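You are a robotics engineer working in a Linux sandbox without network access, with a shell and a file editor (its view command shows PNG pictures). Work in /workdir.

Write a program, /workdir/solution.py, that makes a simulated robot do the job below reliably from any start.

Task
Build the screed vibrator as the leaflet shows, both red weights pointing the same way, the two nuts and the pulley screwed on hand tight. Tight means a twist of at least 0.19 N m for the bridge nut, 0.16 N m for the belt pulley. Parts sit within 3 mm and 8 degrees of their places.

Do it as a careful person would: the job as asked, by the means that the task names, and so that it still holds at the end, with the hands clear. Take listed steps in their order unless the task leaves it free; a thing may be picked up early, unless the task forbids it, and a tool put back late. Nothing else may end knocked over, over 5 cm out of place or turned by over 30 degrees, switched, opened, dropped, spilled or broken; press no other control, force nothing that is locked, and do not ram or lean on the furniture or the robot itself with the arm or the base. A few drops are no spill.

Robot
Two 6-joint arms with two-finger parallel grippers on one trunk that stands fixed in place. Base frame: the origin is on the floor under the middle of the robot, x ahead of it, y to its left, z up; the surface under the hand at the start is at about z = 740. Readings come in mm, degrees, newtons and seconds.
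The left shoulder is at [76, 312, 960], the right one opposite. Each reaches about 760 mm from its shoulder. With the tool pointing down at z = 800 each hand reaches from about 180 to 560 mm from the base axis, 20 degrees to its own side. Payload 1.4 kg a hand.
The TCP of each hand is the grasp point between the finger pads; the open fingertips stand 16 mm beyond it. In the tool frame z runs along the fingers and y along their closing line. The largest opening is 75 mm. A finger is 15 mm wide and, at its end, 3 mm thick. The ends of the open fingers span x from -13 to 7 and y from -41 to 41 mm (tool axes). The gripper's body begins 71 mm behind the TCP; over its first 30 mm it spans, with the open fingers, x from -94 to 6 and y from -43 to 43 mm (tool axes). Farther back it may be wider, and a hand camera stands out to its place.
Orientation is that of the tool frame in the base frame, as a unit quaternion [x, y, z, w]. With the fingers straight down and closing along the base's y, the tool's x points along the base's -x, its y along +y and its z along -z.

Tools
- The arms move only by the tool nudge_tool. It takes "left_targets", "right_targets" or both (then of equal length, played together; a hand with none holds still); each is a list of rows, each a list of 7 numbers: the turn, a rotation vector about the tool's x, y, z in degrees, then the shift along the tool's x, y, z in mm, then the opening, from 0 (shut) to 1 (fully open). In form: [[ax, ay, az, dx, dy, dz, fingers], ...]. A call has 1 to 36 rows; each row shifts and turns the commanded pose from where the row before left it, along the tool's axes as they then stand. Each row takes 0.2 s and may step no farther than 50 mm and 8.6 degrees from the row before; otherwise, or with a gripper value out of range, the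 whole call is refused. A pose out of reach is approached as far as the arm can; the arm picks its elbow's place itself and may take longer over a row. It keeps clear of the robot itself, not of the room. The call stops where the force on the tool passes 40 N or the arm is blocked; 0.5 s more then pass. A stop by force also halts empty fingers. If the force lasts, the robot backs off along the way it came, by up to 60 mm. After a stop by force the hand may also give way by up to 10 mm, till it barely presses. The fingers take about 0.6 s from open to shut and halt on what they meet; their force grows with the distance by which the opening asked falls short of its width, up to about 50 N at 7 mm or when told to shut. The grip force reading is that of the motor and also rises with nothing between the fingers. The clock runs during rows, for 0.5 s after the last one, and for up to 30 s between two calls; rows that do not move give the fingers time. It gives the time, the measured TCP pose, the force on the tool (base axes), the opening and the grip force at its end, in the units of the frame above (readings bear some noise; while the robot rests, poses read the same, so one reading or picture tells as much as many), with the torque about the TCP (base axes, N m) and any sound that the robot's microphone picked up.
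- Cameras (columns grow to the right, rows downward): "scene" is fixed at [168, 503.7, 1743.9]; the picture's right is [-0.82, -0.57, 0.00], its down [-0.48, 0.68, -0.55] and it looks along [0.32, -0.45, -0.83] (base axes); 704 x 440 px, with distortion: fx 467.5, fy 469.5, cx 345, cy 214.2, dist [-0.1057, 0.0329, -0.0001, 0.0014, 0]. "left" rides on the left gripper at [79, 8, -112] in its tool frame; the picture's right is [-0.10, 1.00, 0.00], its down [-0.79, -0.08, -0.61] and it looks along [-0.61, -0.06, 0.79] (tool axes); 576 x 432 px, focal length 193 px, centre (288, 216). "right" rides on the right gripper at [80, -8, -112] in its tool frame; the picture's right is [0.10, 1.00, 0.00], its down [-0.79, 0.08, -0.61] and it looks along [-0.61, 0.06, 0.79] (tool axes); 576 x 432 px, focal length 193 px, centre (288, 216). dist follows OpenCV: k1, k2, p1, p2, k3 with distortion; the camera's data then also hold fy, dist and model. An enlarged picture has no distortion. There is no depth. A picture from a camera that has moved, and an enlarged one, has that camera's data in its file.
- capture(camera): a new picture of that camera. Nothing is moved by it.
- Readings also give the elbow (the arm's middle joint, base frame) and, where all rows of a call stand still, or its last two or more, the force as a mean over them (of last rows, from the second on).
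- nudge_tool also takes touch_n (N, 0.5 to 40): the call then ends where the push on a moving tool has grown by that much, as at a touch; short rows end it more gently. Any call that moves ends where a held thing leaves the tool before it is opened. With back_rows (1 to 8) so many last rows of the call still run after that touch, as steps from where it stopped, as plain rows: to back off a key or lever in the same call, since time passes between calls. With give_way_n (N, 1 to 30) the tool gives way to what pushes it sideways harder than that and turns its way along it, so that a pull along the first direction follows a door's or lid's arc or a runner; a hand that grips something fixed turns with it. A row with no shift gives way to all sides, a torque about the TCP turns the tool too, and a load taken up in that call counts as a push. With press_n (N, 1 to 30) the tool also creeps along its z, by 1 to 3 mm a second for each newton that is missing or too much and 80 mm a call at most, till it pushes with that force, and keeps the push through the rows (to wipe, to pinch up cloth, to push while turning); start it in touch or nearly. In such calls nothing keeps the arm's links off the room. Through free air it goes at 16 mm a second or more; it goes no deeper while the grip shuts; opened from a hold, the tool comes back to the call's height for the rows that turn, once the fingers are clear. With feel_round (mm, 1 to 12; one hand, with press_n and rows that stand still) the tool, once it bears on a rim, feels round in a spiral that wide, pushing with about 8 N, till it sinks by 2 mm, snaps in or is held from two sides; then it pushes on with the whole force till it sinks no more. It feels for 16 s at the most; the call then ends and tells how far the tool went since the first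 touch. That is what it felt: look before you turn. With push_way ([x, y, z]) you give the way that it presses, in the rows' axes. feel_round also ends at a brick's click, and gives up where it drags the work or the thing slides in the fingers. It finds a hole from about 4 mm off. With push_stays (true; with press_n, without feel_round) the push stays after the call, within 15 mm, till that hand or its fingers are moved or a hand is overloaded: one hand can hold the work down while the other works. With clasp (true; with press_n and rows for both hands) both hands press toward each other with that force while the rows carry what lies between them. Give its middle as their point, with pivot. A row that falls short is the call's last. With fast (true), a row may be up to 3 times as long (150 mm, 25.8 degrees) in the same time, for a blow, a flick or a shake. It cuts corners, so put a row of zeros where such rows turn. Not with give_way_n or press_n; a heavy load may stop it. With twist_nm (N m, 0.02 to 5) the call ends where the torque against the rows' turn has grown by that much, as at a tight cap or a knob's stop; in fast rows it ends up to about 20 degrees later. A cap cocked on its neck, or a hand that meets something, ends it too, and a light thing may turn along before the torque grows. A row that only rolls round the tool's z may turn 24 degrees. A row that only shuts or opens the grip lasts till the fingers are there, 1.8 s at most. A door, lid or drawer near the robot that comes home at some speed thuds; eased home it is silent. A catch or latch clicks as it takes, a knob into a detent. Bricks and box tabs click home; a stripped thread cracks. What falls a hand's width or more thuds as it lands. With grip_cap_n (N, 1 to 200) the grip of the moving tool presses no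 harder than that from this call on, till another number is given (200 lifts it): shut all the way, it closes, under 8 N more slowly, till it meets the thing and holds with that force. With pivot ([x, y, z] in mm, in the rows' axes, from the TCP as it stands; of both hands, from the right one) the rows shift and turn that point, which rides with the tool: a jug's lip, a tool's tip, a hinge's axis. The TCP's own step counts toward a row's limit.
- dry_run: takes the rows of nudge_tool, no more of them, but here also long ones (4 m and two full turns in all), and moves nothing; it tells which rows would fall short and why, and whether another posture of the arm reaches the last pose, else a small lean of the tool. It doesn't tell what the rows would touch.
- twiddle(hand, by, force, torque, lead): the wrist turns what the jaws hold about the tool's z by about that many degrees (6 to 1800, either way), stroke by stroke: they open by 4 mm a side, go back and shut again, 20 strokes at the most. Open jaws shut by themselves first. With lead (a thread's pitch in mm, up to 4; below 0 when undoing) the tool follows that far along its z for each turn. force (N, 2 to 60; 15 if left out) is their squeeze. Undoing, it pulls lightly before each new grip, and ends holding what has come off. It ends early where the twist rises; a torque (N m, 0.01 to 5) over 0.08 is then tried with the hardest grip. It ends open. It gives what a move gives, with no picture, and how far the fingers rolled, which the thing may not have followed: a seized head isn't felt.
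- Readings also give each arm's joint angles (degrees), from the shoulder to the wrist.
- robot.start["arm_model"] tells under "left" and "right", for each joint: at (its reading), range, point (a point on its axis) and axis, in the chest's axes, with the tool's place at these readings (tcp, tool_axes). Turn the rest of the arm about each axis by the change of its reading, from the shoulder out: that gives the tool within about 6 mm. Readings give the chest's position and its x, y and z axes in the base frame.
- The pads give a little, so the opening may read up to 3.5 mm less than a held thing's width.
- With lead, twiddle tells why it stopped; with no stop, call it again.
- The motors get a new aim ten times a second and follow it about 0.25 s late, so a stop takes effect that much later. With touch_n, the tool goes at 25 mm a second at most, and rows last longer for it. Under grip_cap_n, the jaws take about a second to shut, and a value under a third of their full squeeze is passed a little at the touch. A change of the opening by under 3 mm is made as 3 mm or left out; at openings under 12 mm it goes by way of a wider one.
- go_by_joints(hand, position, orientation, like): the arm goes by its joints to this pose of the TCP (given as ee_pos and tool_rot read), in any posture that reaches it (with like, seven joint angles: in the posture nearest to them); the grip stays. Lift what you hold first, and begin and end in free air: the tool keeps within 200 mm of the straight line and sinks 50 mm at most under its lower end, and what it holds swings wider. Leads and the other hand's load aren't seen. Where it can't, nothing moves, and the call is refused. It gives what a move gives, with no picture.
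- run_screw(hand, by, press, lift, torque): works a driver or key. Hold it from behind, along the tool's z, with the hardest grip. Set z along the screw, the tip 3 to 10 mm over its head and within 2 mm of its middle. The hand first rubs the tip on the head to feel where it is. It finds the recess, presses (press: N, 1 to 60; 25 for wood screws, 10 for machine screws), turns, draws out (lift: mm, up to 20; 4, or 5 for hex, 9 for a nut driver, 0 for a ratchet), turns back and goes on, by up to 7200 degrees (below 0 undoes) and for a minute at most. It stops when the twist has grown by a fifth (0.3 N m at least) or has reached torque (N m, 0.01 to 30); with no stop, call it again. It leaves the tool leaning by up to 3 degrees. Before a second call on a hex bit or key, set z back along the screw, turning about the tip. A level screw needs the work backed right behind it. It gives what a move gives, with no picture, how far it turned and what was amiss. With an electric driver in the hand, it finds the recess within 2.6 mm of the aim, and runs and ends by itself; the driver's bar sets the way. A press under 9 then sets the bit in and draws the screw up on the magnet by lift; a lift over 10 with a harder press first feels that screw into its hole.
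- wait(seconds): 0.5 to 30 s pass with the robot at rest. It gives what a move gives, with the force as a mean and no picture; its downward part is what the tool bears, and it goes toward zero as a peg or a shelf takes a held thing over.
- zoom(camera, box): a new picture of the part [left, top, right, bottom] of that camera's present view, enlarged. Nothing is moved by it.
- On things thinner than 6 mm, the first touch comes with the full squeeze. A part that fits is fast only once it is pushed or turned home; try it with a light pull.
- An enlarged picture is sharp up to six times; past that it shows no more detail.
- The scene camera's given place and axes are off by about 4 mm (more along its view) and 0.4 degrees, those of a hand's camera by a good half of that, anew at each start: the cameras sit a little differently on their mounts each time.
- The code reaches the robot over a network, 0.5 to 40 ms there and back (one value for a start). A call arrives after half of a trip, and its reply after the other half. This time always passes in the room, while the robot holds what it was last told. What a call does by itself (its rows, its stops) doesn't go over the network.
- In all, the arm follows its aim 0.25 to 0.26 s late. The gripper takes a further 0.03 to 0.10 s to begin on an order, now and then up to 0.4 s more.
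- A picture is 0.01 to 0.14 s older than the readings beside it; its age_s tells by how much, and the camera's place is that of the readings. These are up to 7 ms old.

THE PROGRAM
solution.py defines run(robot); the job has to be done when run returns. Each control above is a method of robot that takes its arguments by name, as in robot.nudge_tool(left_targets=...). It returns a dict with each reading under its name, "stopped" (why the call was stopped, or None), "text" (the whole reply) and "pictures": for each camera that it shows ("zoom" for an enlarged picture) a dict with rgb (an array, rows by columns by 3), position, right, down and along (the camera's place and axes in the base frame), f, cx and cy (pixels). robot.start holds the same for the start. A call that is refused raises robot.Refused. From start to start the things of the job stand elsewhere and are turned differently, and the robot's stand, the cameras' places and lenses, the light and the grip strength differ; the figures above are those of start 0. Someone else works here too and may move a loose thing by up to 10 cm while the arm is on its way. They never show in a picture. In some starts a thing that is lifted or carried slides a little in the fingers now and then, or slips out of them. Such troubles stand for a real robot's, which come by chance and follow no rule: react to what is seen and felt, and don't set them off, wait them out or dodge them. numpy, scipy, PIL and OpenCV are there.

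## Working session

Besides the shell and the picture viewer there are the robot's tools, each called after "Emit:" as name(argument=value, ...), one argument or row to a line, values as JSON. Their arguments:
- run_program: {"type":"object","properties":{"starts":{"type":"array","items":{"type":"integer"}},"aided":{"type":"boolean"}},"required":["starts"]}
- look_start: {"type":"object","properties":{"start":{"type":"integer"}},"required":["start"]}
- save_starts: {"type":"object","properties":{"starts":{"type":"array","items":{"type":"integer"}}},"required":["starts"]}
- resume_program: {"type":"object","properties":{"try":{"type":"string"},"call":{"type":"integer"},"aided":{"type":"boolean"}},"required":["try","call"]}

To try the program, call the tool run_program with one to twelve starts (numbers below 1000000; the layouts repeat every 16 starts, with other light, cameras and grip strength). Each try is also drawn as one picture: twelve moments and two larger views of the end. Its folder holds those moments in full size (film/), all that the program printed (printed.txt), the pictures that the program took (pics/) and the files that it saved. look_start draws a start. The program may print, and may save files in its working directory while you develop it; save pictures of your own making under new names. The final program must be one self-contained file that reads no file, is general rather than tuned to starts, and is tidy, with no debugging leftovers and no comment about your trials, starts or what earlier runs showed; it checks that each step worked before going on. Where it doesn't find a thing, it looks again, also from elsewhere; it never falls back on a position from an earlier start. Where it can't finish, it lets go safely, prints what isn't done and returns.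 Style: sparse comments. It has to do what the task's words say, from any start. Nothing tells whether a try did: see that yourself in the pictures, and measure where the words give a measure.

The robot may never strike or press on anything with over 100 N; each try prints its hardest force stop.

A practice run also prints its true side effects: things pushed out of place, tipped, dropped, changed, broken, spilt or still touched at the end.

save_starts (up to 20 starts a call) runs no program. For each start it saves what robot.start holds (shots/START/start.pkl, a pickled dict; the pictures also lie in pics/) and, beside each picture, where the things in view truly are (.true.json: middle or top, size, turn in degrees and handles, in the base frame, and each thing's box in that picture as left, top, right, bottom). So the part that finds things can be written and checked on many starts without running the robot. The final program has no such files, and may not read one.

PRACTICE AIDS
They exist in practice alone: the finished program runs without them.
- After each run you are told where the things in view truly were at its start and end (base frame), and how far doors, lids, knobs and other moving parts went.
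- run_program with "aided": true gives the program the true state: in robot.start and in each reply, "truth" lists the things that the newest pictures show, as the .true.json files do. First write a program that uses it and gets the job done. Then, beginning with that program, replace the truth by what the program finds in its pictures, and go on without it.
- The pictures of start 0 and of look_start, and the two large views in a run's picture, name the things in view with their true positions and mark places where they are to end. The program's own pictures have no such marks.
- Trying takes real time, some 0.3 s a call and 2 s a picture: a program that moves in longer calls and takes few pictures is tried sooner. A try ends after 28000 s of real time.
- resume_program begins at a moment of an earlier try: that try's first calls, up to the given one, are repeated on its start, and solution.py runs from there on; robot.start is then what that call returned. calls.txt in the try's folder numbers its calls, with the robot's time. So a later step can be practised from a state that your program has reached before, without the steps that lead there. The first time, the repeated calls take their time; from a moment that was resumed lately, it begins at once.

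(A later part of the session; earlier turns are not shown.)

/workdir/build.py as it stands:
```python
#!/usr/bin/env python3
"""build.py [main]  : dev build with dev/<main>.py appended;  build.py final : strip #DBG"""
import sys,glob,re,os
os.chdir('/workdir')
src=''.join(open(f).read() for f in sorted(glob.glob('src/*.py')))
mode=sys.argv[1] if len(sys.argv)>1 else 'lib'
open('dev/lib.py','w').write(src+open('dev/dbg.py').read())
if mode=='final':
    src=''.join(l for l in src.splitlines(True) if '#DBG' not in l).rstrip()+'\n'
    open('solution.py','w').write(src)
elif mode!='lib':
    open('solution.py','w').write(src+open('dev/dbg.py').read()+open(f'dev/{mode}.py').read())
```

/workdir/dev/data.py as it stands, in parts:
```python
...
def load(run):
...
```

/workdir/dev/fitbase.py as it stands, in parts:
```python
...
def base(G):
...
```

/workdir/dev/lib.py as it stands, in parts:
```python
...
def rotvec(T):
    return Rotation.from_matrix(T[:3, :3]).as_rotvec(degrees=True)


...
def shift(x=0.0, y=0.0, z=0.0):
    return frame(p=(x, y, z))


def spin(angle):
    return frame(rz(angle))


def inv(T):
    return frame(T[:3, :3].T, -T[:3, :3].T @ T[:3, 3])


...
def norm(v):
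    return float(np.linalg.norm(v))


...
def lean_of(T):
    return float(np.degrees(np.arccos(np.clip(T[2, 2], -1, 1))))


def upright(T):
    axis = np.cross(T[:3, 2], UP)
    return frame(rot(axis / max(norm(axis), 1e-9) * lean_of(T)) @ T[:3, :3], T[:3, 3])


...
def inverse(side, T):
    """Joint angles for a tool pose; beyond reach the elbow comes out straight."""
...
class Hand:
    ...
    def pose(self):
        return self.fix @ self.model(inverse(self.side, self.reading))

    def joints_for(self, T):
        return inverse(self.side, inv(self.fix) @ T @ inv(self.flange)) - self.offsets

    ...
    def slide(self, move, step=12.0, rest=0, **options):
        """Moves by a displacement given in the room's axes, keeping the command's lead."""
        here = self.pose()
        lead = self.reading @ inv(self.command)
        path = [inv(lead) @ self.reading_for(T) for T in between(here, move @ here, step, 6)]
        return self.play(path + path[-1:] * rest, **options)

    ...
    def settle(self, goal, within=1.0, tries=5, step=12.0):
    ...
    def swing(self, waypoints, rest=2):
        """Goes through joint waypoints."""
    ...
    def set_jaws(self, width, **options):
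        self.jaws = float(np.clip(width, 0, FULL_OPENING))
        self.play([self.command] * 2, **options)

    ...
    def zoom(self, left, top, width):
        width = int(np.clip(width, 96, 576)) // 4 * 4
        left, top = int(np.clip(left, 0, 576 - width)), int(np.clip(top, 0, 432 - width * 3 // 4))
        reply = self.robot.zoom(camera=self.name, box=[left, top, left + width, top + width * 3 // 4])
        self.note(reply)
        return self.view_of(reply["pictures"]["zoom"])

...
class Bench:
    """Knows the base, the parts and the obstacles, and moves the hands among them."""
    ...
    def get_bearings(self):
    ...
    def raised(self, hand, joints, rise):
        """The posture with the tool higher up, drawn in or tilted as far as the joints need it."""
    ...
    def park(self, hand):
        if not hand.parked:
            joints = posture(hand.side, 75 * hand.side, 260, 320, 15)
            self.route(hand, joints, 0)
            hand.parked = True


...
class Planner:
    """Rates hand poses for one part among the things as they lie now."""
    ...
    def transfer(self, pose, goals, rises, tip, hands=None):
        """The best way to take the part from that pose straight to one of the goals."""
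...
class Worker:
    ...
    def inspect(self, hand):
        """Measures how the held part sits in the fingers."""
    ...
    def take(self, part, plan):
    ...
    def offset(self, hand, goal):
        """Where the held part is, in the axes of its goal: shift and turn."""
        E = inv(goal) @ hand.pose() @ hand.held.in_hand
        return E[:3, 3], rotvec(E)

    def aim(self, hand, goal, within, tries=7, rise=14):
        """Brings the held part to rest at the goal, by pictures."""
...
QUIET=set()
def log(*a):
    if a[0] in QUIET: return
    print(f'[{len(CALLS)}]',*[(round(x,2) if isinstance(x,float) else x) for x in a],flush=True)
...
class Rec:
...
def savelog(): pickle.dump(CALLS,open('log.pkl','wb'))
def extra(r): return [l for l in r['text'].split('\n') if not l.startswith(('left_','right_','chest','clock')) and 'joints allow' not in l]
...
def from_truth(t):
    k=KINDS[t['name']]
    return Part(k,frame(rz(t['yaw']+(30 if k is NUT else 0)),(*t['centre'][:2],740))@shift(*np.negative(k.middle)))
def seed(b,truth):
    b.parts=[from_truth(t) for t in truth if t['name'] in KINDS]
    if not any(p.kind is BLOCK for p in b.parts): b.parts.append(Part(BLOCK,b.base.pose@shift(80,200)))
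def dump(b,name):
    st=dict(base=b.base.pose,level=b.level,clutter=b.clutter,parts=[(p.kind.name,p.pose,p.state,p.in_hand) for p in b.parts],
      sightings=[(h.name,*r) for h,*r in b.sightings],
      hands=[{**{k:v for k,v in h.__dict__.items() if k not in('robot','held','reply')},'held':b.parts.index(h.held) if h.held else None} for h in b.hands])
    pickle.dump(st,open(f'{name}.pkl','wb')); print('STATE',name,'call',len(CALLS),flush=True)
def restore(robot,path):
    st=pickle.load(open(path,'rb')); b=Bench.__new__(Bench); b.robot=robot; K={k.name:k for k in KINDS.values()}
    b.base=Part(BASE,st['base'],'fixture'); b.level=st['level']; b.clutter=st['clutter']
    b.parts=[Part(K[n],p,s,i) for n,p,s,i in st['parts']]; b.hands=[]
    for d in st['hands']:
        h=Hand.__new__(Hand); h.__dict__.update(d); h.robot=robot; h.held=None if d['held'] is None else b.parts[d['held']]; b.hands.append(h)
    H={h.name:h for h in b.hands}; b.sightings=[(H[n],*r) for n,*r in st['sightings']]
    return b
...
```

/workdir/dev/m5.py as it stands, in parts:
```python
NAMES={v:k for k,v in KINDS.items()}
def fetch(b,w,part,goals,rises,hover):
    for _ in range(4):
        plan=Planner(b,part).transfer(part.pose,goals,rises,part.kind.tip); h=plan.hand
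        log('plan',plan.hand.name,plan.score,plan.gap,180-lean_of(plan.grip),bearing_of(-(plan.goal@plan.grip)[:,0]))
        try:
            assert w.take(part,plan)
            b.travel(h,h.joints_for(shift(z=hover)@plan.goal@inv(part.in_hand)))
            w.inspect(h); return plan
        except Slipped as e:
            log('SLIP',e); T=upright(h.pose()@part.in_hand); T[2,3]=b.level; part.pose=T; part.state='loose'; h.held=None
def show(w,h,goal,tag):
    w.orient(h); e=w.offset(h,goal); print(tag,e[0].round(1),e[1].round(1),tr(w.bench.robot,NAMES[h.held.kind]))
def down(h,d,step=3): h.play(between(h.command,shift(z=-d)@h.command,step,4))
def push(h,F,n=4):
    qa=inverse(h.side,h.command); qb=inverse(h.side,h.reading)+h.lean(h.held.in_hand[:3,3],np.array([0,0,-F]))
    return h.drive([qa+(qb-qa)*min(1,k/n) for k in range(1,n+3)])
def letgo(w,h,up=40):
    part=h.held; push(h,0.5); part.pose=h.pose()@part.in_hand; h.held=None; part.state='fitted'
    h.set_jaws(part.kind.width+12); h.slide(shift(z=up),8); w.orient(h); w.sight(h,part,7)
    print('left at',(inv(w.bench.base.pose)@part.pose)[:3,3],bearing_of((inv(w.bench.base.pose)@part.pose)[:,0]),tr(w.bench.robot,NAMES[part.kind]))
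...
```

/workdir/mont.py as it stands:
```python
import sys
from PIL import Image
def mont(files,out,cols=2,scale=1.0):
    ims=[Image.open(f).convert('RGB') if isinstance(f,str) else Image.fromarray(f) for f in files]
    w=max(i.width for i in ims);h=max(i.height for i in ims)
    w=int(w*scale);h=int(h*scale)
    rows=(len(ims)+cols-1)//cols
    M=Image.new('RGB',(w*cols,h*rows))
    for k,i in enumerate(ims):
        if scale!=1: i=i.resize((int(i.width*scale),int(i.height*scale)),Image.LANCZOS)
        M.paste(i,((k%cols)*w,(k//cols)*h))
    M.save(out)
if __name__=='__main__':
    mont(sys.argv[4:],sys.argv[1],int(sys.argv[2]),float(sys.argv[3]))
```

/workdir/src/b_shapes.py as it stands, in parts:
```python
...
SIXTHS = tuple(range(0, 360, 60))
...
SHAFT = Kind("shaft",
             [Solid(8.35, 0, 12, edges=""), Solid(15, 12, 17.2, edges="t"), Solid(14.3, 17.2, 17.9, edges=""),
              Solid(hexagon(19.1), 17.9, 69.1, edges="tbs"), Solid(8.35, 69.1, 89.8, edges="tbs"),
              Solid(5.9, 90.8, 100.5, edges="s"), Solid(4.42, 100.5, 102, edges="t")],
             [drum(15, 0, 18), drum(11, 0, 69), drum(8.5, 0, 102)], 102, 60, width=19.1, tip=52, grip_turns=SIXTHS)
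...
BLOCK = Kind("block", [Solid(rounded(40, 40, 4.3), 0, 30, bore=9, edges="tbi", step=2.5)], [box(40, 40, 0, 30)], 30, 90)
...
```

View /workdir/v/a.png

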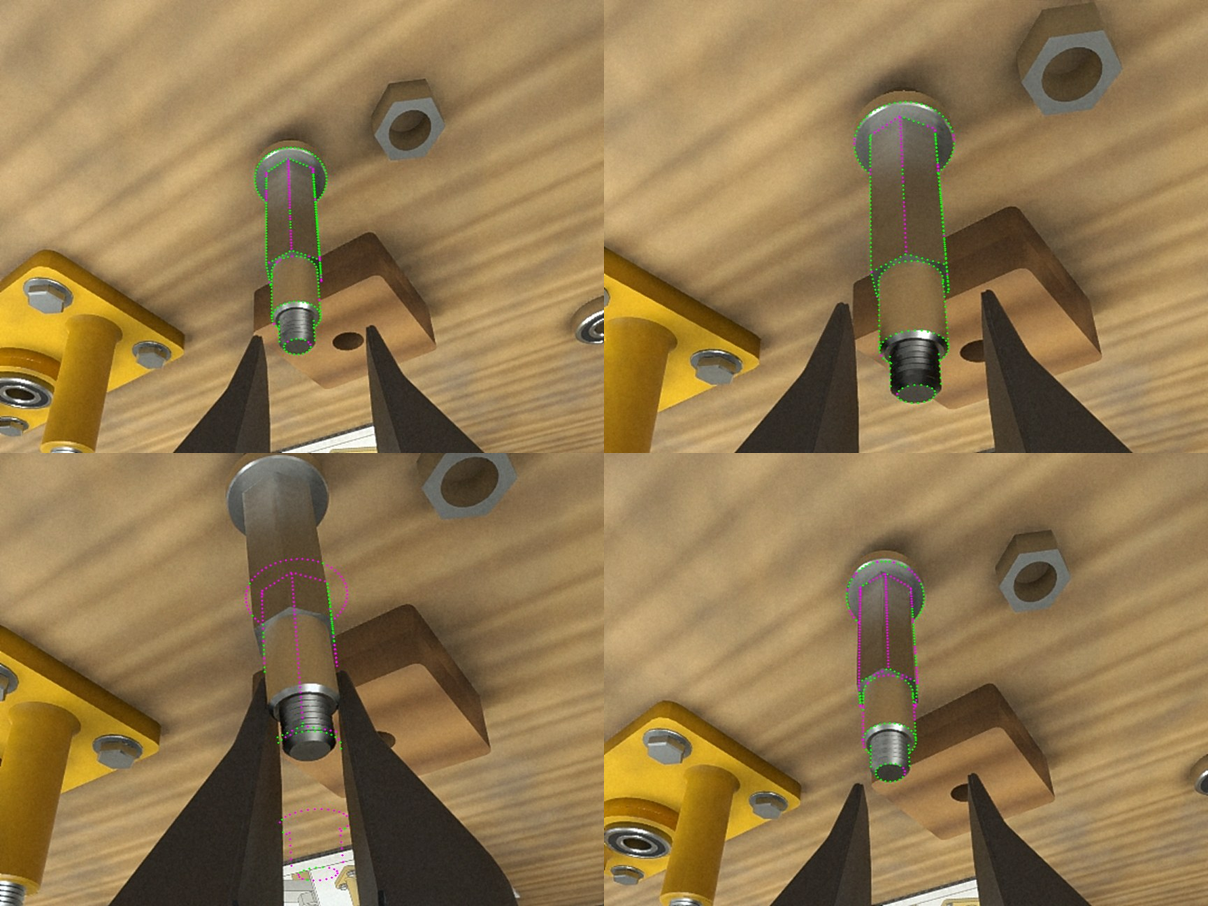

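```bash
cd /workdir; cat > /tmp/a.py <<'E'
import sys;sys.path.insert(0,'/workdir/dev')
from lib import *
L=pickle.load(open(sys.argv[1]+'/log.pkl','rb')); a,b=int(sys.argv[2]),int(sys.argv[3])
for i,(n,k,r) in list(enumerate(L))[a:b]:
    h='left' if 'left_targets' in k or k.get('camera')=='left' else 'right'
    rows=k.get(h+'_targets',[]); 
    print(i,n,h,len(rows),np.sum(rows,0)[:6] if rows else '',rows[-1][6] if rows else '',r.get(h+'_ee_pos'),r.get(h+'_opening'),r.get(h+'_gripper_force'),r.get(h+'_ft_force'),r['stopped'],extra(r) if n!='zoom' else '', [t['centre'] for t in r.get('truth') or [] if len(sys.argv)>4 and sys.argv[4] in t['name']])
E
cp /tmp/a.py dev/calls.py; python3 dev/calls.py runs/025_start0 5 14 'vibrator'
```

```text
5 nudge_tool left 1 [-0.11  0.33 -0.24  3.9   0.9   1.6 ] 0.44133333333333336 [498.8, 283.2, 833.0] 32.7 0.1 [7.7, 0.0, -0.4] None [] [[502.0, 280.0, 791.0]]
6 zoom left 0   None None None None None  [[502.0, 280.0, 791.0]]
7 nudge_tool left 4 [-0.07  0.12 -0.86  8.    0.3  20.5 ] 0.44133333333333336 [497.7, 283.8, 809.9] 32.7 0.2 [-6.9, -0.6, 1.3] None [] [[502.0, 280.0, 791.0]]
8 nudge_tool left 1 [-0.07 -0.17  0.11 -0.8  -0.4   2.4 ] 0.44133333333333336 [498.8, 283.3, 807.5] 32.7 0.1 [-1.6, -0.1, 0.1] None [] [[502.0, 280.0, 791.0]]
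9 nudge_tool left 2 [0. 0. 0. 0. 0. 0.] 0.0 [498.9, 282.3, 807.9] 18.7 49.5 [0.0, 0.5, 0.6] None [] [[503.0, 281.0, 791.0]]
10 nudge_tool left 6 [  0.    0.    0.  -13.1  -1.3 -32.4] 0.0 [493.0, 282.3, 832.7] 15.8 49.8 [-0.2, 0.3, 0.5] None [] [[485.0, 284.0, 792.0]]
11 zoom left 0   None None None None None  [[485.0, 284.0, 792.0]]
12 nudge_tool left 3 [  0.05  -0.13   0.21   0.3   -3.6  -15.6 ] 0.44133333333333336 [492.4, 282.3, 855.5] 32.8 0.0 [0.0, -0.5, 0.3] None [] [[482.0, 280.0, 791.0]]
13 zoom left 0   None None None None None  [[482.0, 280.0, 791.0]]
```

```bash
cd /workdir; cat >> dev/x.py <<'E'
def begin(robot):
    b=Bench(robot); b.get_bearings(); robot.capture(camera='scene'); truth=robot.truth
    seed(b,truth); blk=[t for t in truth if t['name']=='shaft block']
    if blk:
        d=(b.base.pose@shift(80,200))[:3,3]-np.r_[blk[0]['centre'][:2],740]
        for p in b.parts: p.pose=shift(*d)@p.pose
    return b
E
cat dev/x.py > dev/m5.py; cat >> dev/m5.py <<'E'
def run(robot):
    robot=Rec(robot); QUIET.update(['cal','base','yellow','fingers','orient','aim','sight','held','grip error','stopped'])
    try:
        b=begin(robot); w=Worker(b); dump(b,'s0')
        for part in sorted(b.parts,key=lambda p:p.kind is not SHAFT):
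            if part.kind is BLOCK: continue
            plan=Planner(b,part).transfer(part.pose,[part.pose],(0,20),part.kind.tip)
            if not plan: print(part.kind.name,'no plan'); continue
            h=plan.hand; n=len(CALLS); s=f'[{n}] {part.kind.name} {h.name[0]} t{180-lean_of(plan.grip):.0f} '
            try:
                if not w.take(part,plan): print(s,'not seen'); continue
                E=plan.grip@part.in_hand; s+=f'{h.opening} {E[:3,3].round(1)} {rotvec(E).round()}'; old=part.in_hand
                for a in (1,-1):
                    h.swing([b.raised(h,inverse(h.side,h.reading),110)+(a*5,0,0,0,0,0)] if a>0 else [h.joints_for(shift(z=30)@part.pose@inv(part.in_hand))])
                w.inspect(h); E=inv(old)@part.in_hand; s+=f' then {E[:3,3].round(1)} {rotvec(E).round()}'
                h.settle(shift(z=4)@part.pose@inv(part.in_hand),1.5,3); down(h,7)
            except Trouble as e: s+=f' [{len(CALLS)}] {e} {h.opening}'
            h.held=None; part.state='loose'; h.set_jaws(part.kind.width+14); h.slide(shift(z=70)); print(s)
    finally: savelog()
E
python3 build.py m5
```

```text
(no output)
```

Emit:
run_program(
  starts=[0,1,2,7,8],
  aided=true,
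)

```text
start 0: the program ran to its end; ended at 334 s after 267 calls; force stops 0; side effects: none; picture: runs/026_start0/film.png
truly, at the start (base frame, mm): sealed bearing middle [527.0, 433.0, 746.0], turned -153.0 degrees; vibrator shaft middle [502.0, 280.0, 791.0], turned -90.0 degrees; eccentric weight middle [395.0, 4.0, 749.0], turned -145.0 degrees; brass spacer middle [337.0, 166.0, 746.0], turned -17.0 degrees; eccentric weight middle [433.0, -167.0, 749.0], turned 69.0 degrees; sealed bearing middle [712.0, 381.0, 746.0], turned 69.0 degrees; bearing bridge middle [572.0, -321.0, 747.0], turned 118.0 degrees; bridge nut middle [421.0, 115.0, 746.0], turned 77.0 degrees; bridge nut middle [514.0, 329.0, 746.0], turned 152.0 degrees; belt pulley middle [401.0, -424.0, 750.0], turned -50.0 degrees
truly, at the end (base frame, mm): sealed bearing middle [528.0, 432.0, 746.0], turned -153.0 degrees; vibrator shaft middle [503.0, 281.0, 791.0], turned -89.0 degrees; eccentric weight middle [396.0, 3.0, 749.0], turned -145.0 degrees; brass spacer middle [338.0, 165.0, 746.0], turned -17.0 degrees; eccentric weight middle [432.0, -166.0, 749.0], turned 69.0 degrees; sealed bearing middle [714.0, 381.0, 746.0], turned 69.0 degrees; bearing bridge middle [572.0, -320.0, 747.0], turned 118.0 degrees; bridge nut middle [421.0, 114.0, 746.0], turned 78.0 degrees; bridge nut middle [516.0, 329.0, 746.0], turned 152.0 degrees; belt pulley middle [392.0, -398.0, 750.0], turned -48.0 degrees
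STATE s0 call 41
[41] shaft l t22 18.7 [-0.4 -0.5 -0.6] [-0.  0. -1.] then [ 0. -0.  0.] [ 0. -0. -0.]
[64] bearing l t22 38.7 [-0.9  0.1  2. ] [-0.  1.  0.] then [-0.1  0.  -0.1] [-0.  0.  0.]
[85] weight l t22 47.9 [ 0.1 -1.6  1.5] [ 0. -0.  0.] then [-0. -0. -0.] [-0.  0.  0.]
[105] spacer l t22 30.6 [-0.3  0.1  0.4] [0. 0. 0.] then [-0.  0.  0.] [0. 0. 0.]
[128] weight r t22 47.7 [-0.2  0.7  0.1] [0. 1. 0.] then [-0.  0.  0.] [0. 0. 0.]
[148] bearing l t42 38.8 [ 0.6 -0.8  2.4] [-0. -0.  0.] then [-0.1  0.1  0. ] [0. 0. 0.]
[171] bridge r t22 53.4 [ 1.   0.7 -1. ] [ 0.  1. -0.] then [-0. -0. -0.] [-0.  0. -0.]
[199] nut r t22 22.9 [-0.4  0.6  0.1] [0. 0. 0.] then [-0.1  0.1  0.1] [ 0.  0. -0.]
[222] nut l t15 23.1 [ 0.1 -0.   0.8] [-0. -0.  0.] then [-0.1 -0.1 -0.1] [-0. -0.  0.]
[251] pulley r t22 55.5 [ 0.2 -0.1  0.4] [-1. -0.  0.] [265] the pulley slipped out 0.0

start 1: the program ran to its end; ended at 323 s after 243 calls; force stops 0; side effects: none; picture: runs/026_start1/film.png
truly, at the start (base frame, mm): sealed bearing middle [368.0, -189.0, 746.0], turned -147.0 degrees; vibrator shaft middle [500.0, 295.0, 791.0], turned -40.0 degrees; eccentric weight middle [468.0, -70.0, 749.0], turned -127.0 degrees; brass spacer middle [692.0, -26.0, 746.0], turned 28.0 degrees; eccentric weight middle [542.0, -315.0, 749.0], turned 58.0 degrees; sealed bearing middle [544.0, 69.0, 746.0], turned -29.0 degrees; bearing bridge middle [580.0, -544.0, 747.0], turned -155.0 degrees; bridge nut middle [559.0, 395.0, 746.0], turned 64.0 degrees; bridge nut middle [502.0, 338.0, 746.0], turned 79.0 degrees; belt pulley middle [421.0, -316.0, 750.0], turned -79.0 degrees
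truly, at the end (base frame, mm): sealed bearing middle [369.0, -190.0, 746.0], turned -148.0 degrees; vibrator shaft middle [500.0, 295.0, 791.0], turned -40.0 degrees; eccentric weight middle [469.0, -69.0, 749.0], turned -127.0 degrees; brass spacer middle [692.0, -26.0, 746.0], turned 28.0 degrees; eccentric weight middle [542.0, -314.0, 749.0], turned 58.0 degrees; sealed bearing middle [545.0, 70.0, 746.0], turned -29.0 degrees; bearing bridge middle [582.0, -544.0, 747.0], turned -155.0 degrees; bridge nut middle [559.0, 396.0, 746.0], turned 64.0 degrees; bridge nut middle [504.0, 341.0, 746.0], turned 79.0 degrees; belt pulley middle [421.0, -316.0, 750.0], turned -79.0 degrees; leaflet middle [855.0, -171.0, 873.0], turned -91.0 degrees
STATE s0 call 41
[41] shaft l t22  not seen
[43] bearing r t22 38.6 [ 1.1 -0.1  0.1] [-0.  0.  0.] then [-0.  -0.1 -0. ] [-0. -0.  0.]
[65] weight l t22 47.8 [0.3 0.  0.6] [ 0. -0. -0.] then [ 0.  0. -0.] [ 0. -0.  0.]
spacer no plan
[96] weight r t22 47.8 [-0.2 -0.1  0.7] [ 0.  1. -0.] then [ 0. -0. -0.] [-0. -0. -0.]
[121] bearing l t22 38.9 [-0.4 -0.1  1. ] [-0. -0.  0.] then [ 0.2 -0.  -0.1] [-0. -0.  0.]
[145] bridge r t29 53.4 [-0.5  0.4  2.1] [ 1. -0.  0.] then [-0.   0.1 -0. ] [ 0. -0. -0.]
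[174] nut l t22 23.0 [ 0.  -0.   0.9] [ 0. -1. -0.] then [-0.   0.1  0. ] [ 0.  0. -0.]
[199] nut l t42 23.0 [-1.1  0.2  1.2] [ 0. -0.  0.] then [ 0.6 -0.   0.2] [ 0. -0. -0.]
[220] pulley r t22 55.2 [-0.1 -1.1 -0.4] [-0. -0.  0.] then [0. 0. 0.] [ 0. -0. -0.]

start 2: the program ran to its end; ended at 310 s after 251 calls; force stops 0; side effects: none; picture: runs/026_start2/film.png
truly, at the start (base frame, mm): sealed bearing middle [487.0, 550.0, 746.0], turned -97.0 degrees; vibrator shaft middle [565.0, 128.0, 791.0], turned 2.0 degrees; eccentric weight middle [603.0, -108.0, 749.0], turned 167.0 degrees; brass spacer middle [416.0, 344.0, 746.0], turned 23.0 degrees; eccentric weight middle [437.0, -261.0, 749.0], turned 49.0 degrees; sealed bearing middle [271.0, 606.0, 746.0], turned -95.0 degrees; bearing bridge middle [663.0, 105.0, 747.0], turned 103.0 degrees; bridge nut middle [618.0, 530.0, 746.0], turned -159.0 degrees; bridge nut middle [355.0, 538.0, 746.0], turned 149.0 degrees; belt pulley middle [458.0, 79.0, 750.0], turned 42.0 degrees; shaft block middle [600.0, 450.0, 755.0], turned -90.0 degrees
truly, at the end (base frame, mm): sealed bearing middle [486.0, 552.0, 746.0], turned -97.0 degrees; vibrator shaft middle [564.0, 130.0, 791.0], turned 2.0 degrees; eccentric weight middle [552.0, -107.0, 749.0], turned 177.0 degrees; brass spacer middle [417.0, 344.0, 746.0], turned 23.0 degrees; eccentric weight middle [436.0, -263.0, 749.0], turned 49.0 degrees; sealed bearing middle [270.0, 606.0, 746.0], turned -95.0 degrees; bearing bridge middle [662.0, 107.0, 747.0], turned 103.0 degrees; bridge nut middle [618.0, 534.0, 746.0], turned -158.0 degrees; bridge nut middle [356.0, 536.0, 746.0], turned 148.0 degrees; belt pulley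 middle [457.0, 80.0, 750.0], turned 42.0 degrees; shaft block middle [600.0, 450.0, 755.0], turned -90.0 degrees; leaflet middle [846.0, 243.0, 873.0], turned -86.0 degrees
STATE s0 call 42
[42] shaft l t22 18.6 [ 0.1 -0.   0.9] [0. 0. 0.] then [ 0.1 -0.1 -0.3] [0. 0. 0.]
[69] bearing l t22 38.8 [-0.3  0.4  0.8] [0. 1. 0.] then [-0.2  0.1 -0.1] [ 0.  0. -0.]
[86] weight r t36  not seen
[89] spacer l t22 30.4 [-0.4  0.1  0.4] [ 0.  0. -0.] then [ 0. -0. -0.] [0. 0. 0.]
[110] weight r t15 47.9 [-0.  -0.5  0.4] [ 0.  1. -0.] then [-0.  -0.  -0.1] [-0.  0.  0.]
[130] bearing l t22 38.8 [-1.2  0.5  0.4] [-0.  1.  0.] then [ 0.2 -0.2  0.2] [-0. -0. -0.]
[156] bridge l t42 53.2 [ 0.6 -0.  -1. ] [-0.  1.  0.] then [-0.1  0.1 -0. ] [-0.  0. -0.]
[184] nut l t42 23.2 [-0.4  0.5  0.9] [-0.  1. -0.] then [-0.1  0.2 -0. ] [ 0. -0.  0.]
[205] nut l t22 23.2 [-0.1 -0.6 -0.2] [-1. -0. -0.] then [0. 0. 0.] [ 0.  0. -0.]
[226] pulley l t22 55.5 [ 0.2 -0.8  0.8] [-0.  0. -0.] then [ 0.  -0.1 -0.1] [-0.  0.  0.]

start 7: the program ran to its end; ended at 298 s after 235 calls; force stops 0; side effects: none; picture: runs/026_start7/film.png
truly, at the start (base frame, mm): sealed bearing middle [417.0, 105.0, 746.0], turned 115.0 degrees; vibrator shaft middle [407.0, 263.0, 791.0], turned -14.0 degrees; eccentric weight middle [327.0, -126.0, 749.0], turned -85.0 degrees; brass spacer middle [502.0, 175.0, 746.0], turned 72.0 degrees; eccentric weight middle [524.0, -93.0, 749.0], turned 103.0 degrees; sealed bearing middle [546.0, 501.0, 746.0], turned -139.0 degrees; bearing bridge middle [684.0, -259.0, 747.0], turned 1.0 degrees; bridge nut middle [490.0, 281.0, 746.0], turned -122.0 degrees; bridge nut middle [398.0, 334.0, 746.0], turned -160.0 degrees; belt pulley middle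 [467.0, -338.0, 750.0], turned 137.0 degrees
truly, at the end (base frame, mm): sealed bearing middle [419.0, 103.0, 746.0], turned 115.0 degrees; vibrator shaft middle [407.0, 263.0, 791.0], turned -15.0 degrees; eccentric weight middle [328.0, -126.0, 749.0], turned -85.0 degrees; brass spacer middle [501.0, 175.0, 746.0], turned 72.0 degrees; eccentric weight middle [524.0, -93.0, 749.0], turned 103.0 degrees; sealed bearing middle [547.0, 501.0, 746.0], turned -139.0 degrees; bearing bridge middle [684.0, -258.0, 747.0], turned 1.0 degrees; bridge nut middle [489.0, 280.0, 746.0], turned -121.0 degrees; bridge nut middle [400.0, 334.0, 746.0], turned -160.0 degrees; belt pulley middle [469.0, -337.0, 750.0], turned 137.0 degrees
STATE s0 call 41
[41] shaft l t22 18.6 [ 0.9 -0.1  0.2] [0. 1. 0.] then [ 0.1  0.  -0.1] [0. 0. 0.]
[61] bearing l t22 38.8 [ 0.6  0.8 -0.1] [0. 0. 0.] then [-0.3 -0.  -0.2] [ 0.  0. -0.]
[83] weight r t8 47.9 [-0.  -0.1 -0.1] [-0. -0.  0.] then [-0.  0. -0.] [ 0. -0.  0.]
[105] spacer l t8 30.8 [ 0.4 -0.1  0. ] [1. 0. 0.] then [ 0. -0. -0.] [-0. -0.  0.]
weight no plan
[124] bearing l t22 38.8 [-1.4  0.7  1.5] [-0.  1. -0.] then [ 0.3 -0.3  0.3] [-0. -0. -0.]
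[145] bridge r t36 53.6 [-0.2 -0.1  0.4] [-1. -1. -0.] then [-0. -0. -0.] [-0.  0.  0.]
[172] nut l t22 23.2 [-0.3 -0.8  1.4] [-0. -1. -0.] then [-0.1 -0.2  0.2] [-0.  0.  0.]
[191] nut l t22 23.2 [ 0.1 -0.2  0.9] [-1. -0.  0.] then [ 0.1 -0.2  0.1] [-0. -0. -0.]
[209] pulley r t22 55.5 [0.4 0.5 0.5] [1. 0. 0.] then [ 0.  0. -0.] [ 0. -0.  0.]

start 8: the program ran to its end; ended at 338 s after 251 calls; force stops 0; side effects: none; picture: runs/026_start8/film.png
truly, at the start (base frame, mm): sealed bearing middle [526.0, 279.0, 746.0], turned -175.0 degrees; vibrator shaft middle [459.0, 431.0, 791.0], turned 7.0 degrees; eccentric weight middle [325.0, -32.0, 749.0], turned 148.0 degrees; brass spacer middle [521.0, 143.0, 746.0], turned 95.0 degrees; eccentric weight middle [425.0, -67.0, 749.0], turned 112.0 degrees; sealed bearing middle [619.0, 83.0, 746.0], turned 47.0 degrees; bearing bridge middle [597.0, -154.0, 747.0], turned -27.0 degrees; bridge nut middle [393.0, 56.0, 746.0], turned 110.0 degrees; bridge nut middle [405.0, 349.0, 746.0], turned -148.0 degrees; belt pulley middle [414.0, -350.0, 750.0], turned -84.0 degrees
truly, at the end (base frame, mm): sealed bearing middle [527.0, 280.0, 746.0], turned -175.0 degrees; vibrator shaft middle [459.0, 431.0, 791.0], turned 7.0 degrees; eccentric weight middle [326.0, -31.0, 749.0], turned 148.0 degrees; brass spacer middle [522.0, 143.0, 746.0], turned 96.0 degrees; eccentric weight middle [425.0, -67.0, 749.0], turned 112.0 degrees; sealed bearing middle [620.0, 82.0, 746.0], turned 47.0 degrees; bearing bridge middle [591.0, -151.0, 747.0], turned -26.0 degrees; bridge nut middle [393.0, 55.0, 746.0], turned 110.0 degrees; bridge nut middle [406.0, 350.0, 746.0], turned -148.0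 degrees; belt pulley middle [414.0, -351.0, 750.0], turned -84.0 degrees
STATE s0 call 41
[41] shaft l t22  not seen
[43] bearing l t22 38.8 [ 1.1 -0.3  1.3] [0. 0. 0.] then [-0.2  0.1 -0.1] [0. 0. 0.]
[66] weight r t22 47.8 [-0.1  1.1  0.2] [ 0. -0.  0.] then [-0.  -0.1 -0. ] [-0.  0.  0.]
[85] spacer l t22 30.5 [ 0.1 -0.  -1.2] [-0. -0. -0.] then [-0.  0.  0.] [-0.  0. -0.]
[110] weight r t29 47.8 [-0.1  0.9 -0.9] [-0. -0.  0.] then [-0.  -0.2 -0.1] [ 0.  0. -0.]
[131] bearing l t29 38.5 [ 0.   0.5 -0.8] [-0. -0. -0.] then [ 0.1 -0.7 -0.4] [-0.  0. -0.]
[161] bridge r t22 53.2 [-0.5 -0.2 -0.4] [ 0. -1.  0.] [180] the bridge sits askew in the fingers 53.2
[182] nut l t22 23.0 [-0.1 -0.1 -0.4] [-0. -0. -0.] then [ 0.1 -0.   0.1] [ 0. -0. -0.]
[204] nut l t22 23.0 [ 0.2 -0.8  0.2] [-1.  0. -0.] then [ 0. -0.  0.] [-0. -0. -0.]
[230] pulley r t22 55.2 [ 0.1  0.2 -0.3] [-1. -0.  0.] then [-0.  0. -0.] [-0. -0.  0.]
```

```bash
cd /workdir; python3 mont.py v/a.png 2 0.7 runs/026_start1/k/0043_sight.jpg runs/026_start8/k/0043_sight.jpg runs/026_start8/k/0180_held.jpg runs/026_start2/k/0088_sight.jpg
```

```text
Traceback (most recent call last):
  File "/workdir/mont.py", line 14, in <module>
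    mont(sys.argv[4:],sys.argv[1],int(sys.argv[2]),float(sys.argv[3]))
    ~~~~^^^^^^^^^^^^^^^^^^^^^^^^^^^^^^^^^^^^^^^^^^^^^^^^^^^^^^^^^^^^^^
  File "/workdir/mont.py", line 4, in mont
    ims=[Image.open(f).convert('RGB') if isinstance(f,str) else Image.fromarray(f) for f in files]
         ~~~~~~~~~~^^^
FileNotFoundError: [Errno 2] No such file or directory: 'runs/026_start2/k/0088_sight.jpg'
```

View /workdir/v/a.png

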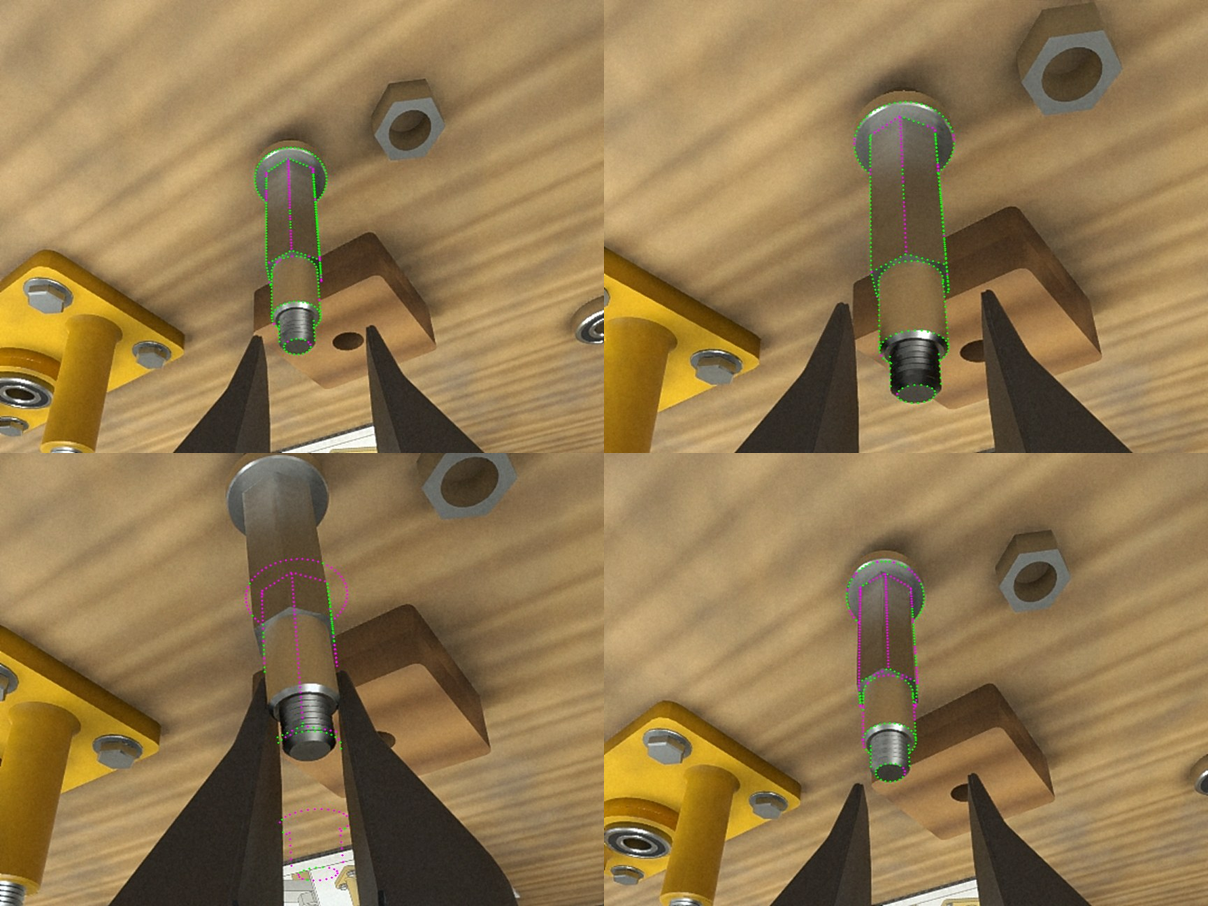

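```bash
cd /workdir; python3 mont.py v/a.png 3 0.55 runs/026_start1/k/0043_sight.jpg runs/026_start8/k/0043_sight.jpg runs/026_start8/k/0180_held.jpg && echo ok
```

```text
ok
```

View /workdir/v/a.png

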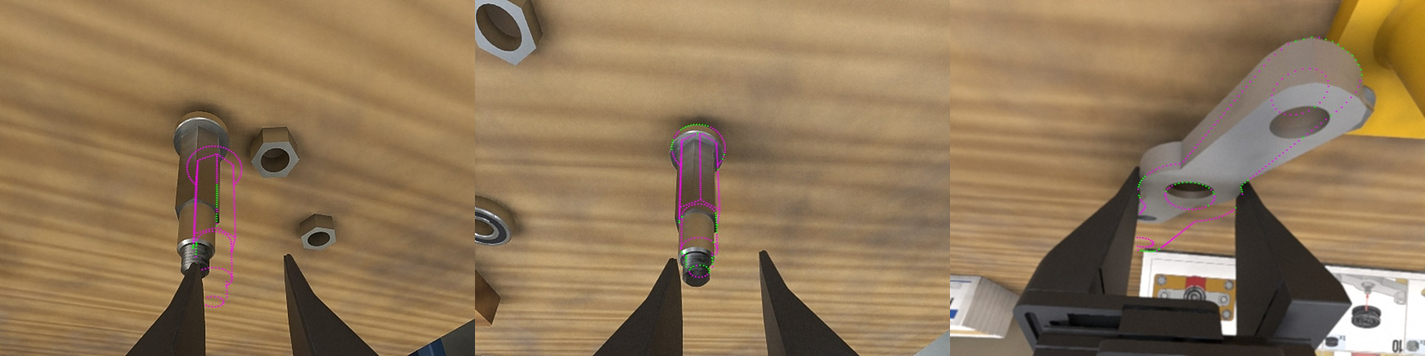

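```bash
cd /workdir; python3 - <<'E'
s=open('dev/x.py').read()
s=s.replace("log('SLIP',e); T=upright(h.pose()@part.in_hand); T[2,3]=b.level; part.pose=T; part.state='loose'; h.held=None",
"""log('SLIP',e); T=upright(h.pose()@part.in_hand); part.state='loose'; h.held=None
            h.set_jaws(part.kind.width+14); h.slide(shift(z=60)); h.zoom(0,0,576)
            d=b.base.pose[:3,3]-(520,50,740)
            t=min((t for t in b.robot.truth if t['name']==NAMES[part.kind]),key=lambda t:norm(np.array(t['centre'])[:2]-T[:2,3]+d[:2])); print(t)
            part.pose=shift(*d)@from_truth(t).pose""")
open('dev/x.py','w').write(s)
E
cat dev/x.py > dev/m5.py; cat >> dev/m5.py <<'E'
def run(robot):
    robot=Rec(robot); QUIET.update(['cal','base','yellow','fingers','orient','aim'])
    try:
        b=restore(robot,'/workdir/runs/024_start0/s2.pkl'); w=Worker(b); part=b.parts[1]
        b.park(b.hands[0])
        goal=b.base.pose@shift(z=19)
        plan=fetch(b,w,part,[goal@spin(90+a) for a in SIXTHS],(0,20,45),45); h=plan.hand; goal=plan.goal
        w.aim(h,shift(z=17)@goal,.6); show(w,h,goal,'hover')
        down(h,20); show(w,h,goal,'down')
        for F in (3,8):
            push(h,F); show(w,h,goal,F)
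        w.inspect(h)
        letgo(w,h,60); dump(b,'s3')
    finally: savelog()
E
python3 build.py m5
```

```text
(no output)
```

Emit:
resume_program(
  try="024_start0",
  call=137,
  aided=true,
)

```text
start 0: the program ran to its end; ended at 197 s after 52 calls; force stops 0; side effects: none; picture: runs/027_start0/film.png
truly, at the start (base frame, mm): sealed bearing middle [527.0, 433.0, 746.0], turned -153.0 degrees; vibrator shaft middle [502.0, 280.0, 791.0], turned -90.0 degrees; eccentric weight middle [395.0, 4.0, 749.0], turned -145.0 degrees; brass spacer middle [337.0, 166.0, 746.0], turned -17.0 degrees; eccentric weight middle [433.0, -167.0, 749.0], turned 69.0 degrees; sealed bearing middle [712.0, 381.0, 746.0], turned 69.0 degrees; bearing bridge middle [572.0, -321.0, 747.0], turned 118.0 degrees; bridge nut middle [421.0, 115.0, 746.0], turned 77.0 degrees; bridge nut middle [514.0, 329.0, 746.0], turned 152.0 degrees; belt pulley middle [401.0, -424.0, 750.0], turned -50.0 degrees
truly, at the end (base frame, mm): sealed bearing middle [520.0, 49.0, 765.0], turned 168.0 degrees; vibrator shaft middle [520.0, 50.0, 810.0], turned -91.0 degrees; eccentric weight middle [395.0, 4.0, 749.0], turned -145.0 degrees; brass spacer middle [337.0, 166.0, 746.0], turned -17.0 degrees; eccentric weight middle [433.0, -167.0, 749.0], turned 69.0 degrees; sealed bearing middle [712.0, 381.0, 746.0], turned 69.0 degrees; bearing bridge middle [572.0, -321.0, 747.0], turned 118.0 degrees; bridge nut middle [421.0, 115.0, 746.0], turned 77.0 degrees; bridge nut middle [514.0, 329.0, 746.0], turned 152.0 degrees; belt pulley middle [401.0, -424.0, 750.0], turned -50.0 degrees; shaft block middle [600.0, 250.0, 755.0], turned -90.0 degrees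; leaflet middle [847.0, 6.0, 873.0], turned -92.0 degrees
[1] plan left 30.26 7.0 22.0 -31.23
[3] sight shaft 0.84 1.0 [ 3.01 -8.52 -1.09] 0.14
[10] sight shaft 0.81 1.0 [0.08 0.44 0.07] 0.19
[19] grip error [-0.13  0.09  1.6 ] [ 0.22 -0.14  0.16]
[22] held shaft 0.73 0.83 [-0.36  0.14  0.05] [-0.19  0.26 -0.29] 18.7
[24] held shaft 0.76 0.84 [ 0.43  0.66 -2.75] [ 0.52 -0.37  1.13] 18.7
hover [-0.5  1.  17.7] [ 0.4 -0.1 -0.1] [520.0, 51.0, 828.0, 1, -91.0]
down [ 0.3  0.3 -0.8] [ 0.5 -0.3 -0.1] [520.0, 50.0, 810.0, 1, -91.0]
3 [ 0.5  0.5 -0.3] [ 0.6 -0.2 -0. ] [520.0, 50.0, 810.0, 1, -91.0]
8 [-0.1  0.5 -0.7] [ 0.4 -0.   0.1] [520.0, 50.0, 810.0, 1, -91.0]
[47] held shaft 0.79 0.84 [ 0.02 -0.01 -0.08] [-0.11  0.07  0.02] 18.7
[52] sight shaft 0.85 1.0 [-1.32  0.41 -1.16] 0.37
left at [ 0.2  -0.2  18.71] -89.7505800174899 [520.0, 50.0, 810.0, 0, -91.0]
STATE s3 call 52
```

```bash
cd /workdir; cat dev/x.py > dev/m5.py; cat >> dev/m5.py <<'E'
def run(robot):
    robot=Rec(robot); QUIET.update(['cal','base','yellow','fingers','orient','sight'])
    try:
        b=restore(robot,'/workdir/runs/027_start0/s3.pkl'); w=Worker(b); part=b.parts[2]
        goal=b.base.pose@shift(z=37)@spin(-90)
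        plan=fetch(b,w,part,[goal],(0,20,45,70,100),112); h=plan.hand; goal=plan.goal
        w.aim(h,shift(z=89)@goal,1); show(w,h,goal,'hover'); dump(b,'s4')
        down(h,34); show(w,h,goal,'down'); 
        down(h,12); show(w,h,goal,'down')
        z=w.offset(h,goal)[0][2]
        if z>47:
            push(h,3); show(w,h,goal,3); z=w.offset(h,goal)[0][2]
        if z<47:
            down(h,z+2); show(w,h,goal,'down'); w.inspect(h)
            letgo(w,h,40); dump(b,'s5')
    finally: savelog()
E
python3 build.py m5; tail -1 runs/027_start0/calls.txt
```

```text
189 197.2 s zoom
```

Emit:
resume_program(
  try="027_start0",
  call=189,
  aided=true,
)

```text
start 0: the program ran to its end; ended at 235 s after 40 calls; force stops 0; side effects: none; picture: runs/028_start0/film.png
truly, at the start (base frame, mm): sealed bearing middle [527.0, 433.0, 746.0], turned -153.0 degrees; vibrator shaft middle [502.0, 280.0, 791.0], turned -90.0 degrees; eccentric weight middle [395.0, 4.0, 749.0], turned -145.0 degrees; brass spacer middle [337.0, 166.0, 746.0], turned -17.0 degrees; eccentric weight middle [433.0, -167.0, 749.0], turned 69.0 degrees; sealed bearing middle [712.0, 381.0, 746.0], turned 69.0 degrees; bearing bridge middle [572.0, -321.0, 747.0], turned 118.0 degrees; bridge nut middle [421.0, 115.0, 746.0], turned 77.0 degrees; bridge nut middle [514.0, 329.0, 746.0], turned 152.0 degrees; belt pulley middle [401.0, -424.0, 750.0], turned -50.0 degrees
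truly, at the end (base frame, mm): sealed bearing middle [520.0, 49.0, 765.0], turned 168.0 degrees; vibrator shaft middle [520.0, 50.0, 810.0], turned -90.0 degrees; eccentric weight middle [502.0, 50.0, 786.0], turned -90.0 degrees; brass spacer middle [337.0, 166.0, 746.0], turned -17.0 degrees; eccentric weight middle [433.0, -167.0, 749.0], turned 69.0 degrees; sealed bearing middle [712.0, 381.0, 746.0], turned 69.0 degrees; bearing bridge middle [572.0, -321.0, 747.0], turned 118.0 degrees; bridge nut middle [421.0, 115.0, 746.0], turned 77.0 degrees; bridge nut middle [514.0, 329.0, 746.0], turned 152.0 degrees; belt pulley middle [401.0, -424.0, 750.0], turned -50.0 degrees; shaft block middle [600.0, 250.0, 755.0], turned -90.0 degrees; leaflet middle [847.0, 6.0, 873.0], turned -92.0 degrees
[0] plan left 29.17 7.0 29.0 -1.23
[13] grip error [-0.99 -1.02  0.39] [-0.31 -0.34 -0.17]
[16] held weight 0.94 0.87 [ 0.03 -1.12  0.16] [ 0.13 -0.31  0.18] 47.9
[18] held weight 0.92 0.87 [ 0.03  0.14 -0.06] [ 0.02  0.01 -0.01] 47.9
[21] aim [-4.1   0.02 -1.38] [-0.66  0.38  0.46]
[23] aim [-2.14  0.93 -2.87] [-0.17  0.05  0.16]
[25] aim [-0.05 -0.74 -0.97] [-0.2   0.07  0.15]
hover [-0.1 -0.7 88.2] [-0.2  0.1  0.2] [502.0, 50.0, 874.0, 0, -90.0]
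STATE s4 call 26
down [ 1.3 -0.8 58.9] [ 0.2 -0.2  0.1] [502.0, 48.0, 845.0, 0, -90.0]
down [ 1.6  0.  50.6] [ 0.6 -0.3  0.1] [503.0, 48.0, 837.0, 1, -90.0]
3 [-0.9 -3.3 38.8] [-0.3  0.5  0.2] [500.0, 51.0, 825.0, 1, -90.0]
down [-0.2 -0.7 -0.1] [ 0.3 -0.1  0.3] [502.0, 50.0, 786.0, 0, -90.0]
[35] held weight 0.72 0.87 [ 0.02 -0.04  0.05] [ 0.08 -0.01 -0.02] 47.9
left at [-0.42 -0.02 36.65] -89.79722381531894 [502.0, 50.0, 786.0, 0, -90.0]
STATE s5 call 40
```

```bash
cd /workdir; cat >> dev/x.py <<'E'
def thread_on(b,w,part,goals,top,within=1):
    rise=top+5-(goals[0][2,3]-b.level)
    plan=fetch(b,w,part,goals,tuple(np.linspace(0,rise+14,5)),rise+22); h=plan.hand; goal=plan.goal
    w.aim(h,shift(z=rise)@goal,within); show(w,h,goal,'hover')
    down(h,rise+4); show(w,h,goal,'down')
    for F in (3,3,6):
        z=w.offset(h,goal)[0][2]
        if z<1: break
        push(h,F); show(w,h,goal,F)
        z2=w.offset(h,goal)[0][2]
        if 2<z2<z-3: push(h,.5); down(h,z2+2); show(w,h,goal,'down')
    w.inspect(h)
    letgo(w,h,40)
E
cat dev/x.py > dev/m5.py; cat >> dev/m5.py <<'E'
def run(robot):
    robot=Rec(robot); QUIET.update(['cal','base','yellow','fingers','orient','sight','aim','grip error'])
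    try:
        b=restore(robot,'/workdir/runs/028_start0/s5.pkl'); w=Worker(b); B=b.base.pose
        thread_on(b,w,b.parts[3],[B@shift(z=55)@spin(a) for a in range(0,360,10)],121); dump(b,'s6'); B=b.base.pose
        thread_on(b,w,b.parts[4],[B@shift(z=68)@spin(-90)],121); dump(b,'s7')
        thread_on(b,w,b.parts[5],[B@shift(z=88)@spin(a) for a in range(0,360,10)],121); dump(b,'s8')
    finally: savelog()
E
python3 build.py m5; tail -1 runs/028_start0/calls.txt
```

```text
229 234.8 s zoom
```

Emit:
resume_program(
  try="028_start0",
  call=229,
  aided=true,
)

```text
start 0: the program crashed; ended at 268 s after 34 calls; force stops 0; side effects: none; picture: runs/029_start0/film.png
truly, at the start (base frame, mm): sealed bearing middle [527.0, 433.0, 746.0], turned -153.0 degrees; vibrator shaft middle [502.0, 280.0, 791.0], turned -90.0 degrees; eccentric weight middle [395.0, 4.0, 749.0], turned -145.0 degrees; brass spacer middle [337.0, 166.0, 746.0], turned -17.0 degrees; eccentric weight middle [433.0, -167.0, 749.0], turned 69.0 degrees; sealed bearing middle [712.0, 381.0, 746.0], turned 69.0 degrees; bearing bridge middle [572.0, -321.0, 747.0], turned 118.0 degrees; bridge nut middle [421.0, 115.0, 746.0], turned 77.0 degrees; bridge nut middle [514.0, 329.0, 746.0], turned 152.0 degrees; belt pulley middle [401.0, -424.0, 750.0], turned -50.0 degrees
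truly, at the end (base frame, mm): sealed bearing middle [520.0, 49.0, 765.0], turned 168.0 degrees; vibrator shaft middle [520.0, 50.0, 810.0], turned -90.0 degrees; eccentric weight middle [502.0, 50.0, 786.0], turned -90.0 degrees; brass spacer middle [520.0, 50.0, 802.0], turned -1.0 degrees; eccentric weight middle [433.0, -167.0, 749.0], turned 69.0 degrees; sealed bearing middle [712.0, 381.0, 746.0], turned 69.0 degrees; bearing bridge middle [572.0, -321.0, 747.0], turned 118.0 degrees; bridge nut middle [421.0, 115.0, 746.0], turned 77.0 degrees; bridge nut middle [514.0, 329.0, 746.0], turned 152.0 degrees; belt pulley middle [401.0, -424.0, 750.0], turned -50.0 degrees; shaft block middle [600.0, 250.0, 755.0], turned -90.0 degrees; leaflet middle [847.0, 6.0, 873.0], turned -92.0 degrees
[0] plan left 20.96 7.0 22.0 -11.23
[16] held spacer 0.87 0.91 [-0.45  0.07 -0.01] [0.05 0.1  0.  ] 30.6
[18] held spacer 0.87 0.91 [ 0.   -0.01 -0.02] [-0.    0.06 -0.  ] 30.6
hover [-0.  -0.2 70. ] [-0.   0.2  0.2] [520.0, 51.0, 871.0, 0, -1.0]
down [ 0.7  0.3 -0.1] [-0.3 -0.2  0.1] [521.0, 50.0, 802.0, 0, -1.0]
[29] held spacer 0.7 0.91 [-0.15  0.04  0.12] [-0.01  0.02 -0.  ] 30.6
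left at [ 0.34  0.51 54.43] 0.036600380267242945 [520.0, 50.0, 802.0, 1, -1.0]
STATE s6 call 34
Traceback (most recent call last):
  File "solution.py", line 1258, in run
    thread_on(b,w,b.parts[4],[B@shift(z=68)@spin(-90)],121); dump(b,'s7')
    ~~~~~~~~~^^^^^^^^^^^^^^^^^^^^^^^^^^^^^^^^^^^^^^^^^^^^^^
  File "solution.py", line 1242, in thread_on
    plan=fetch(b,w,part,goals,tuple(np.linspace(0,rise+14,5)),rise+22); h=plan.hand; goal=plan.goal
  File "solution.py", line 1211, in fetch
    plan=Planner(b,part).transfer(part.pose,goals,rises,part.kind.tip); h=plan.hand
                                                                          ^^^^^^^^^
AttributeError: 'NoneType' object has no attribute 'hand'
```

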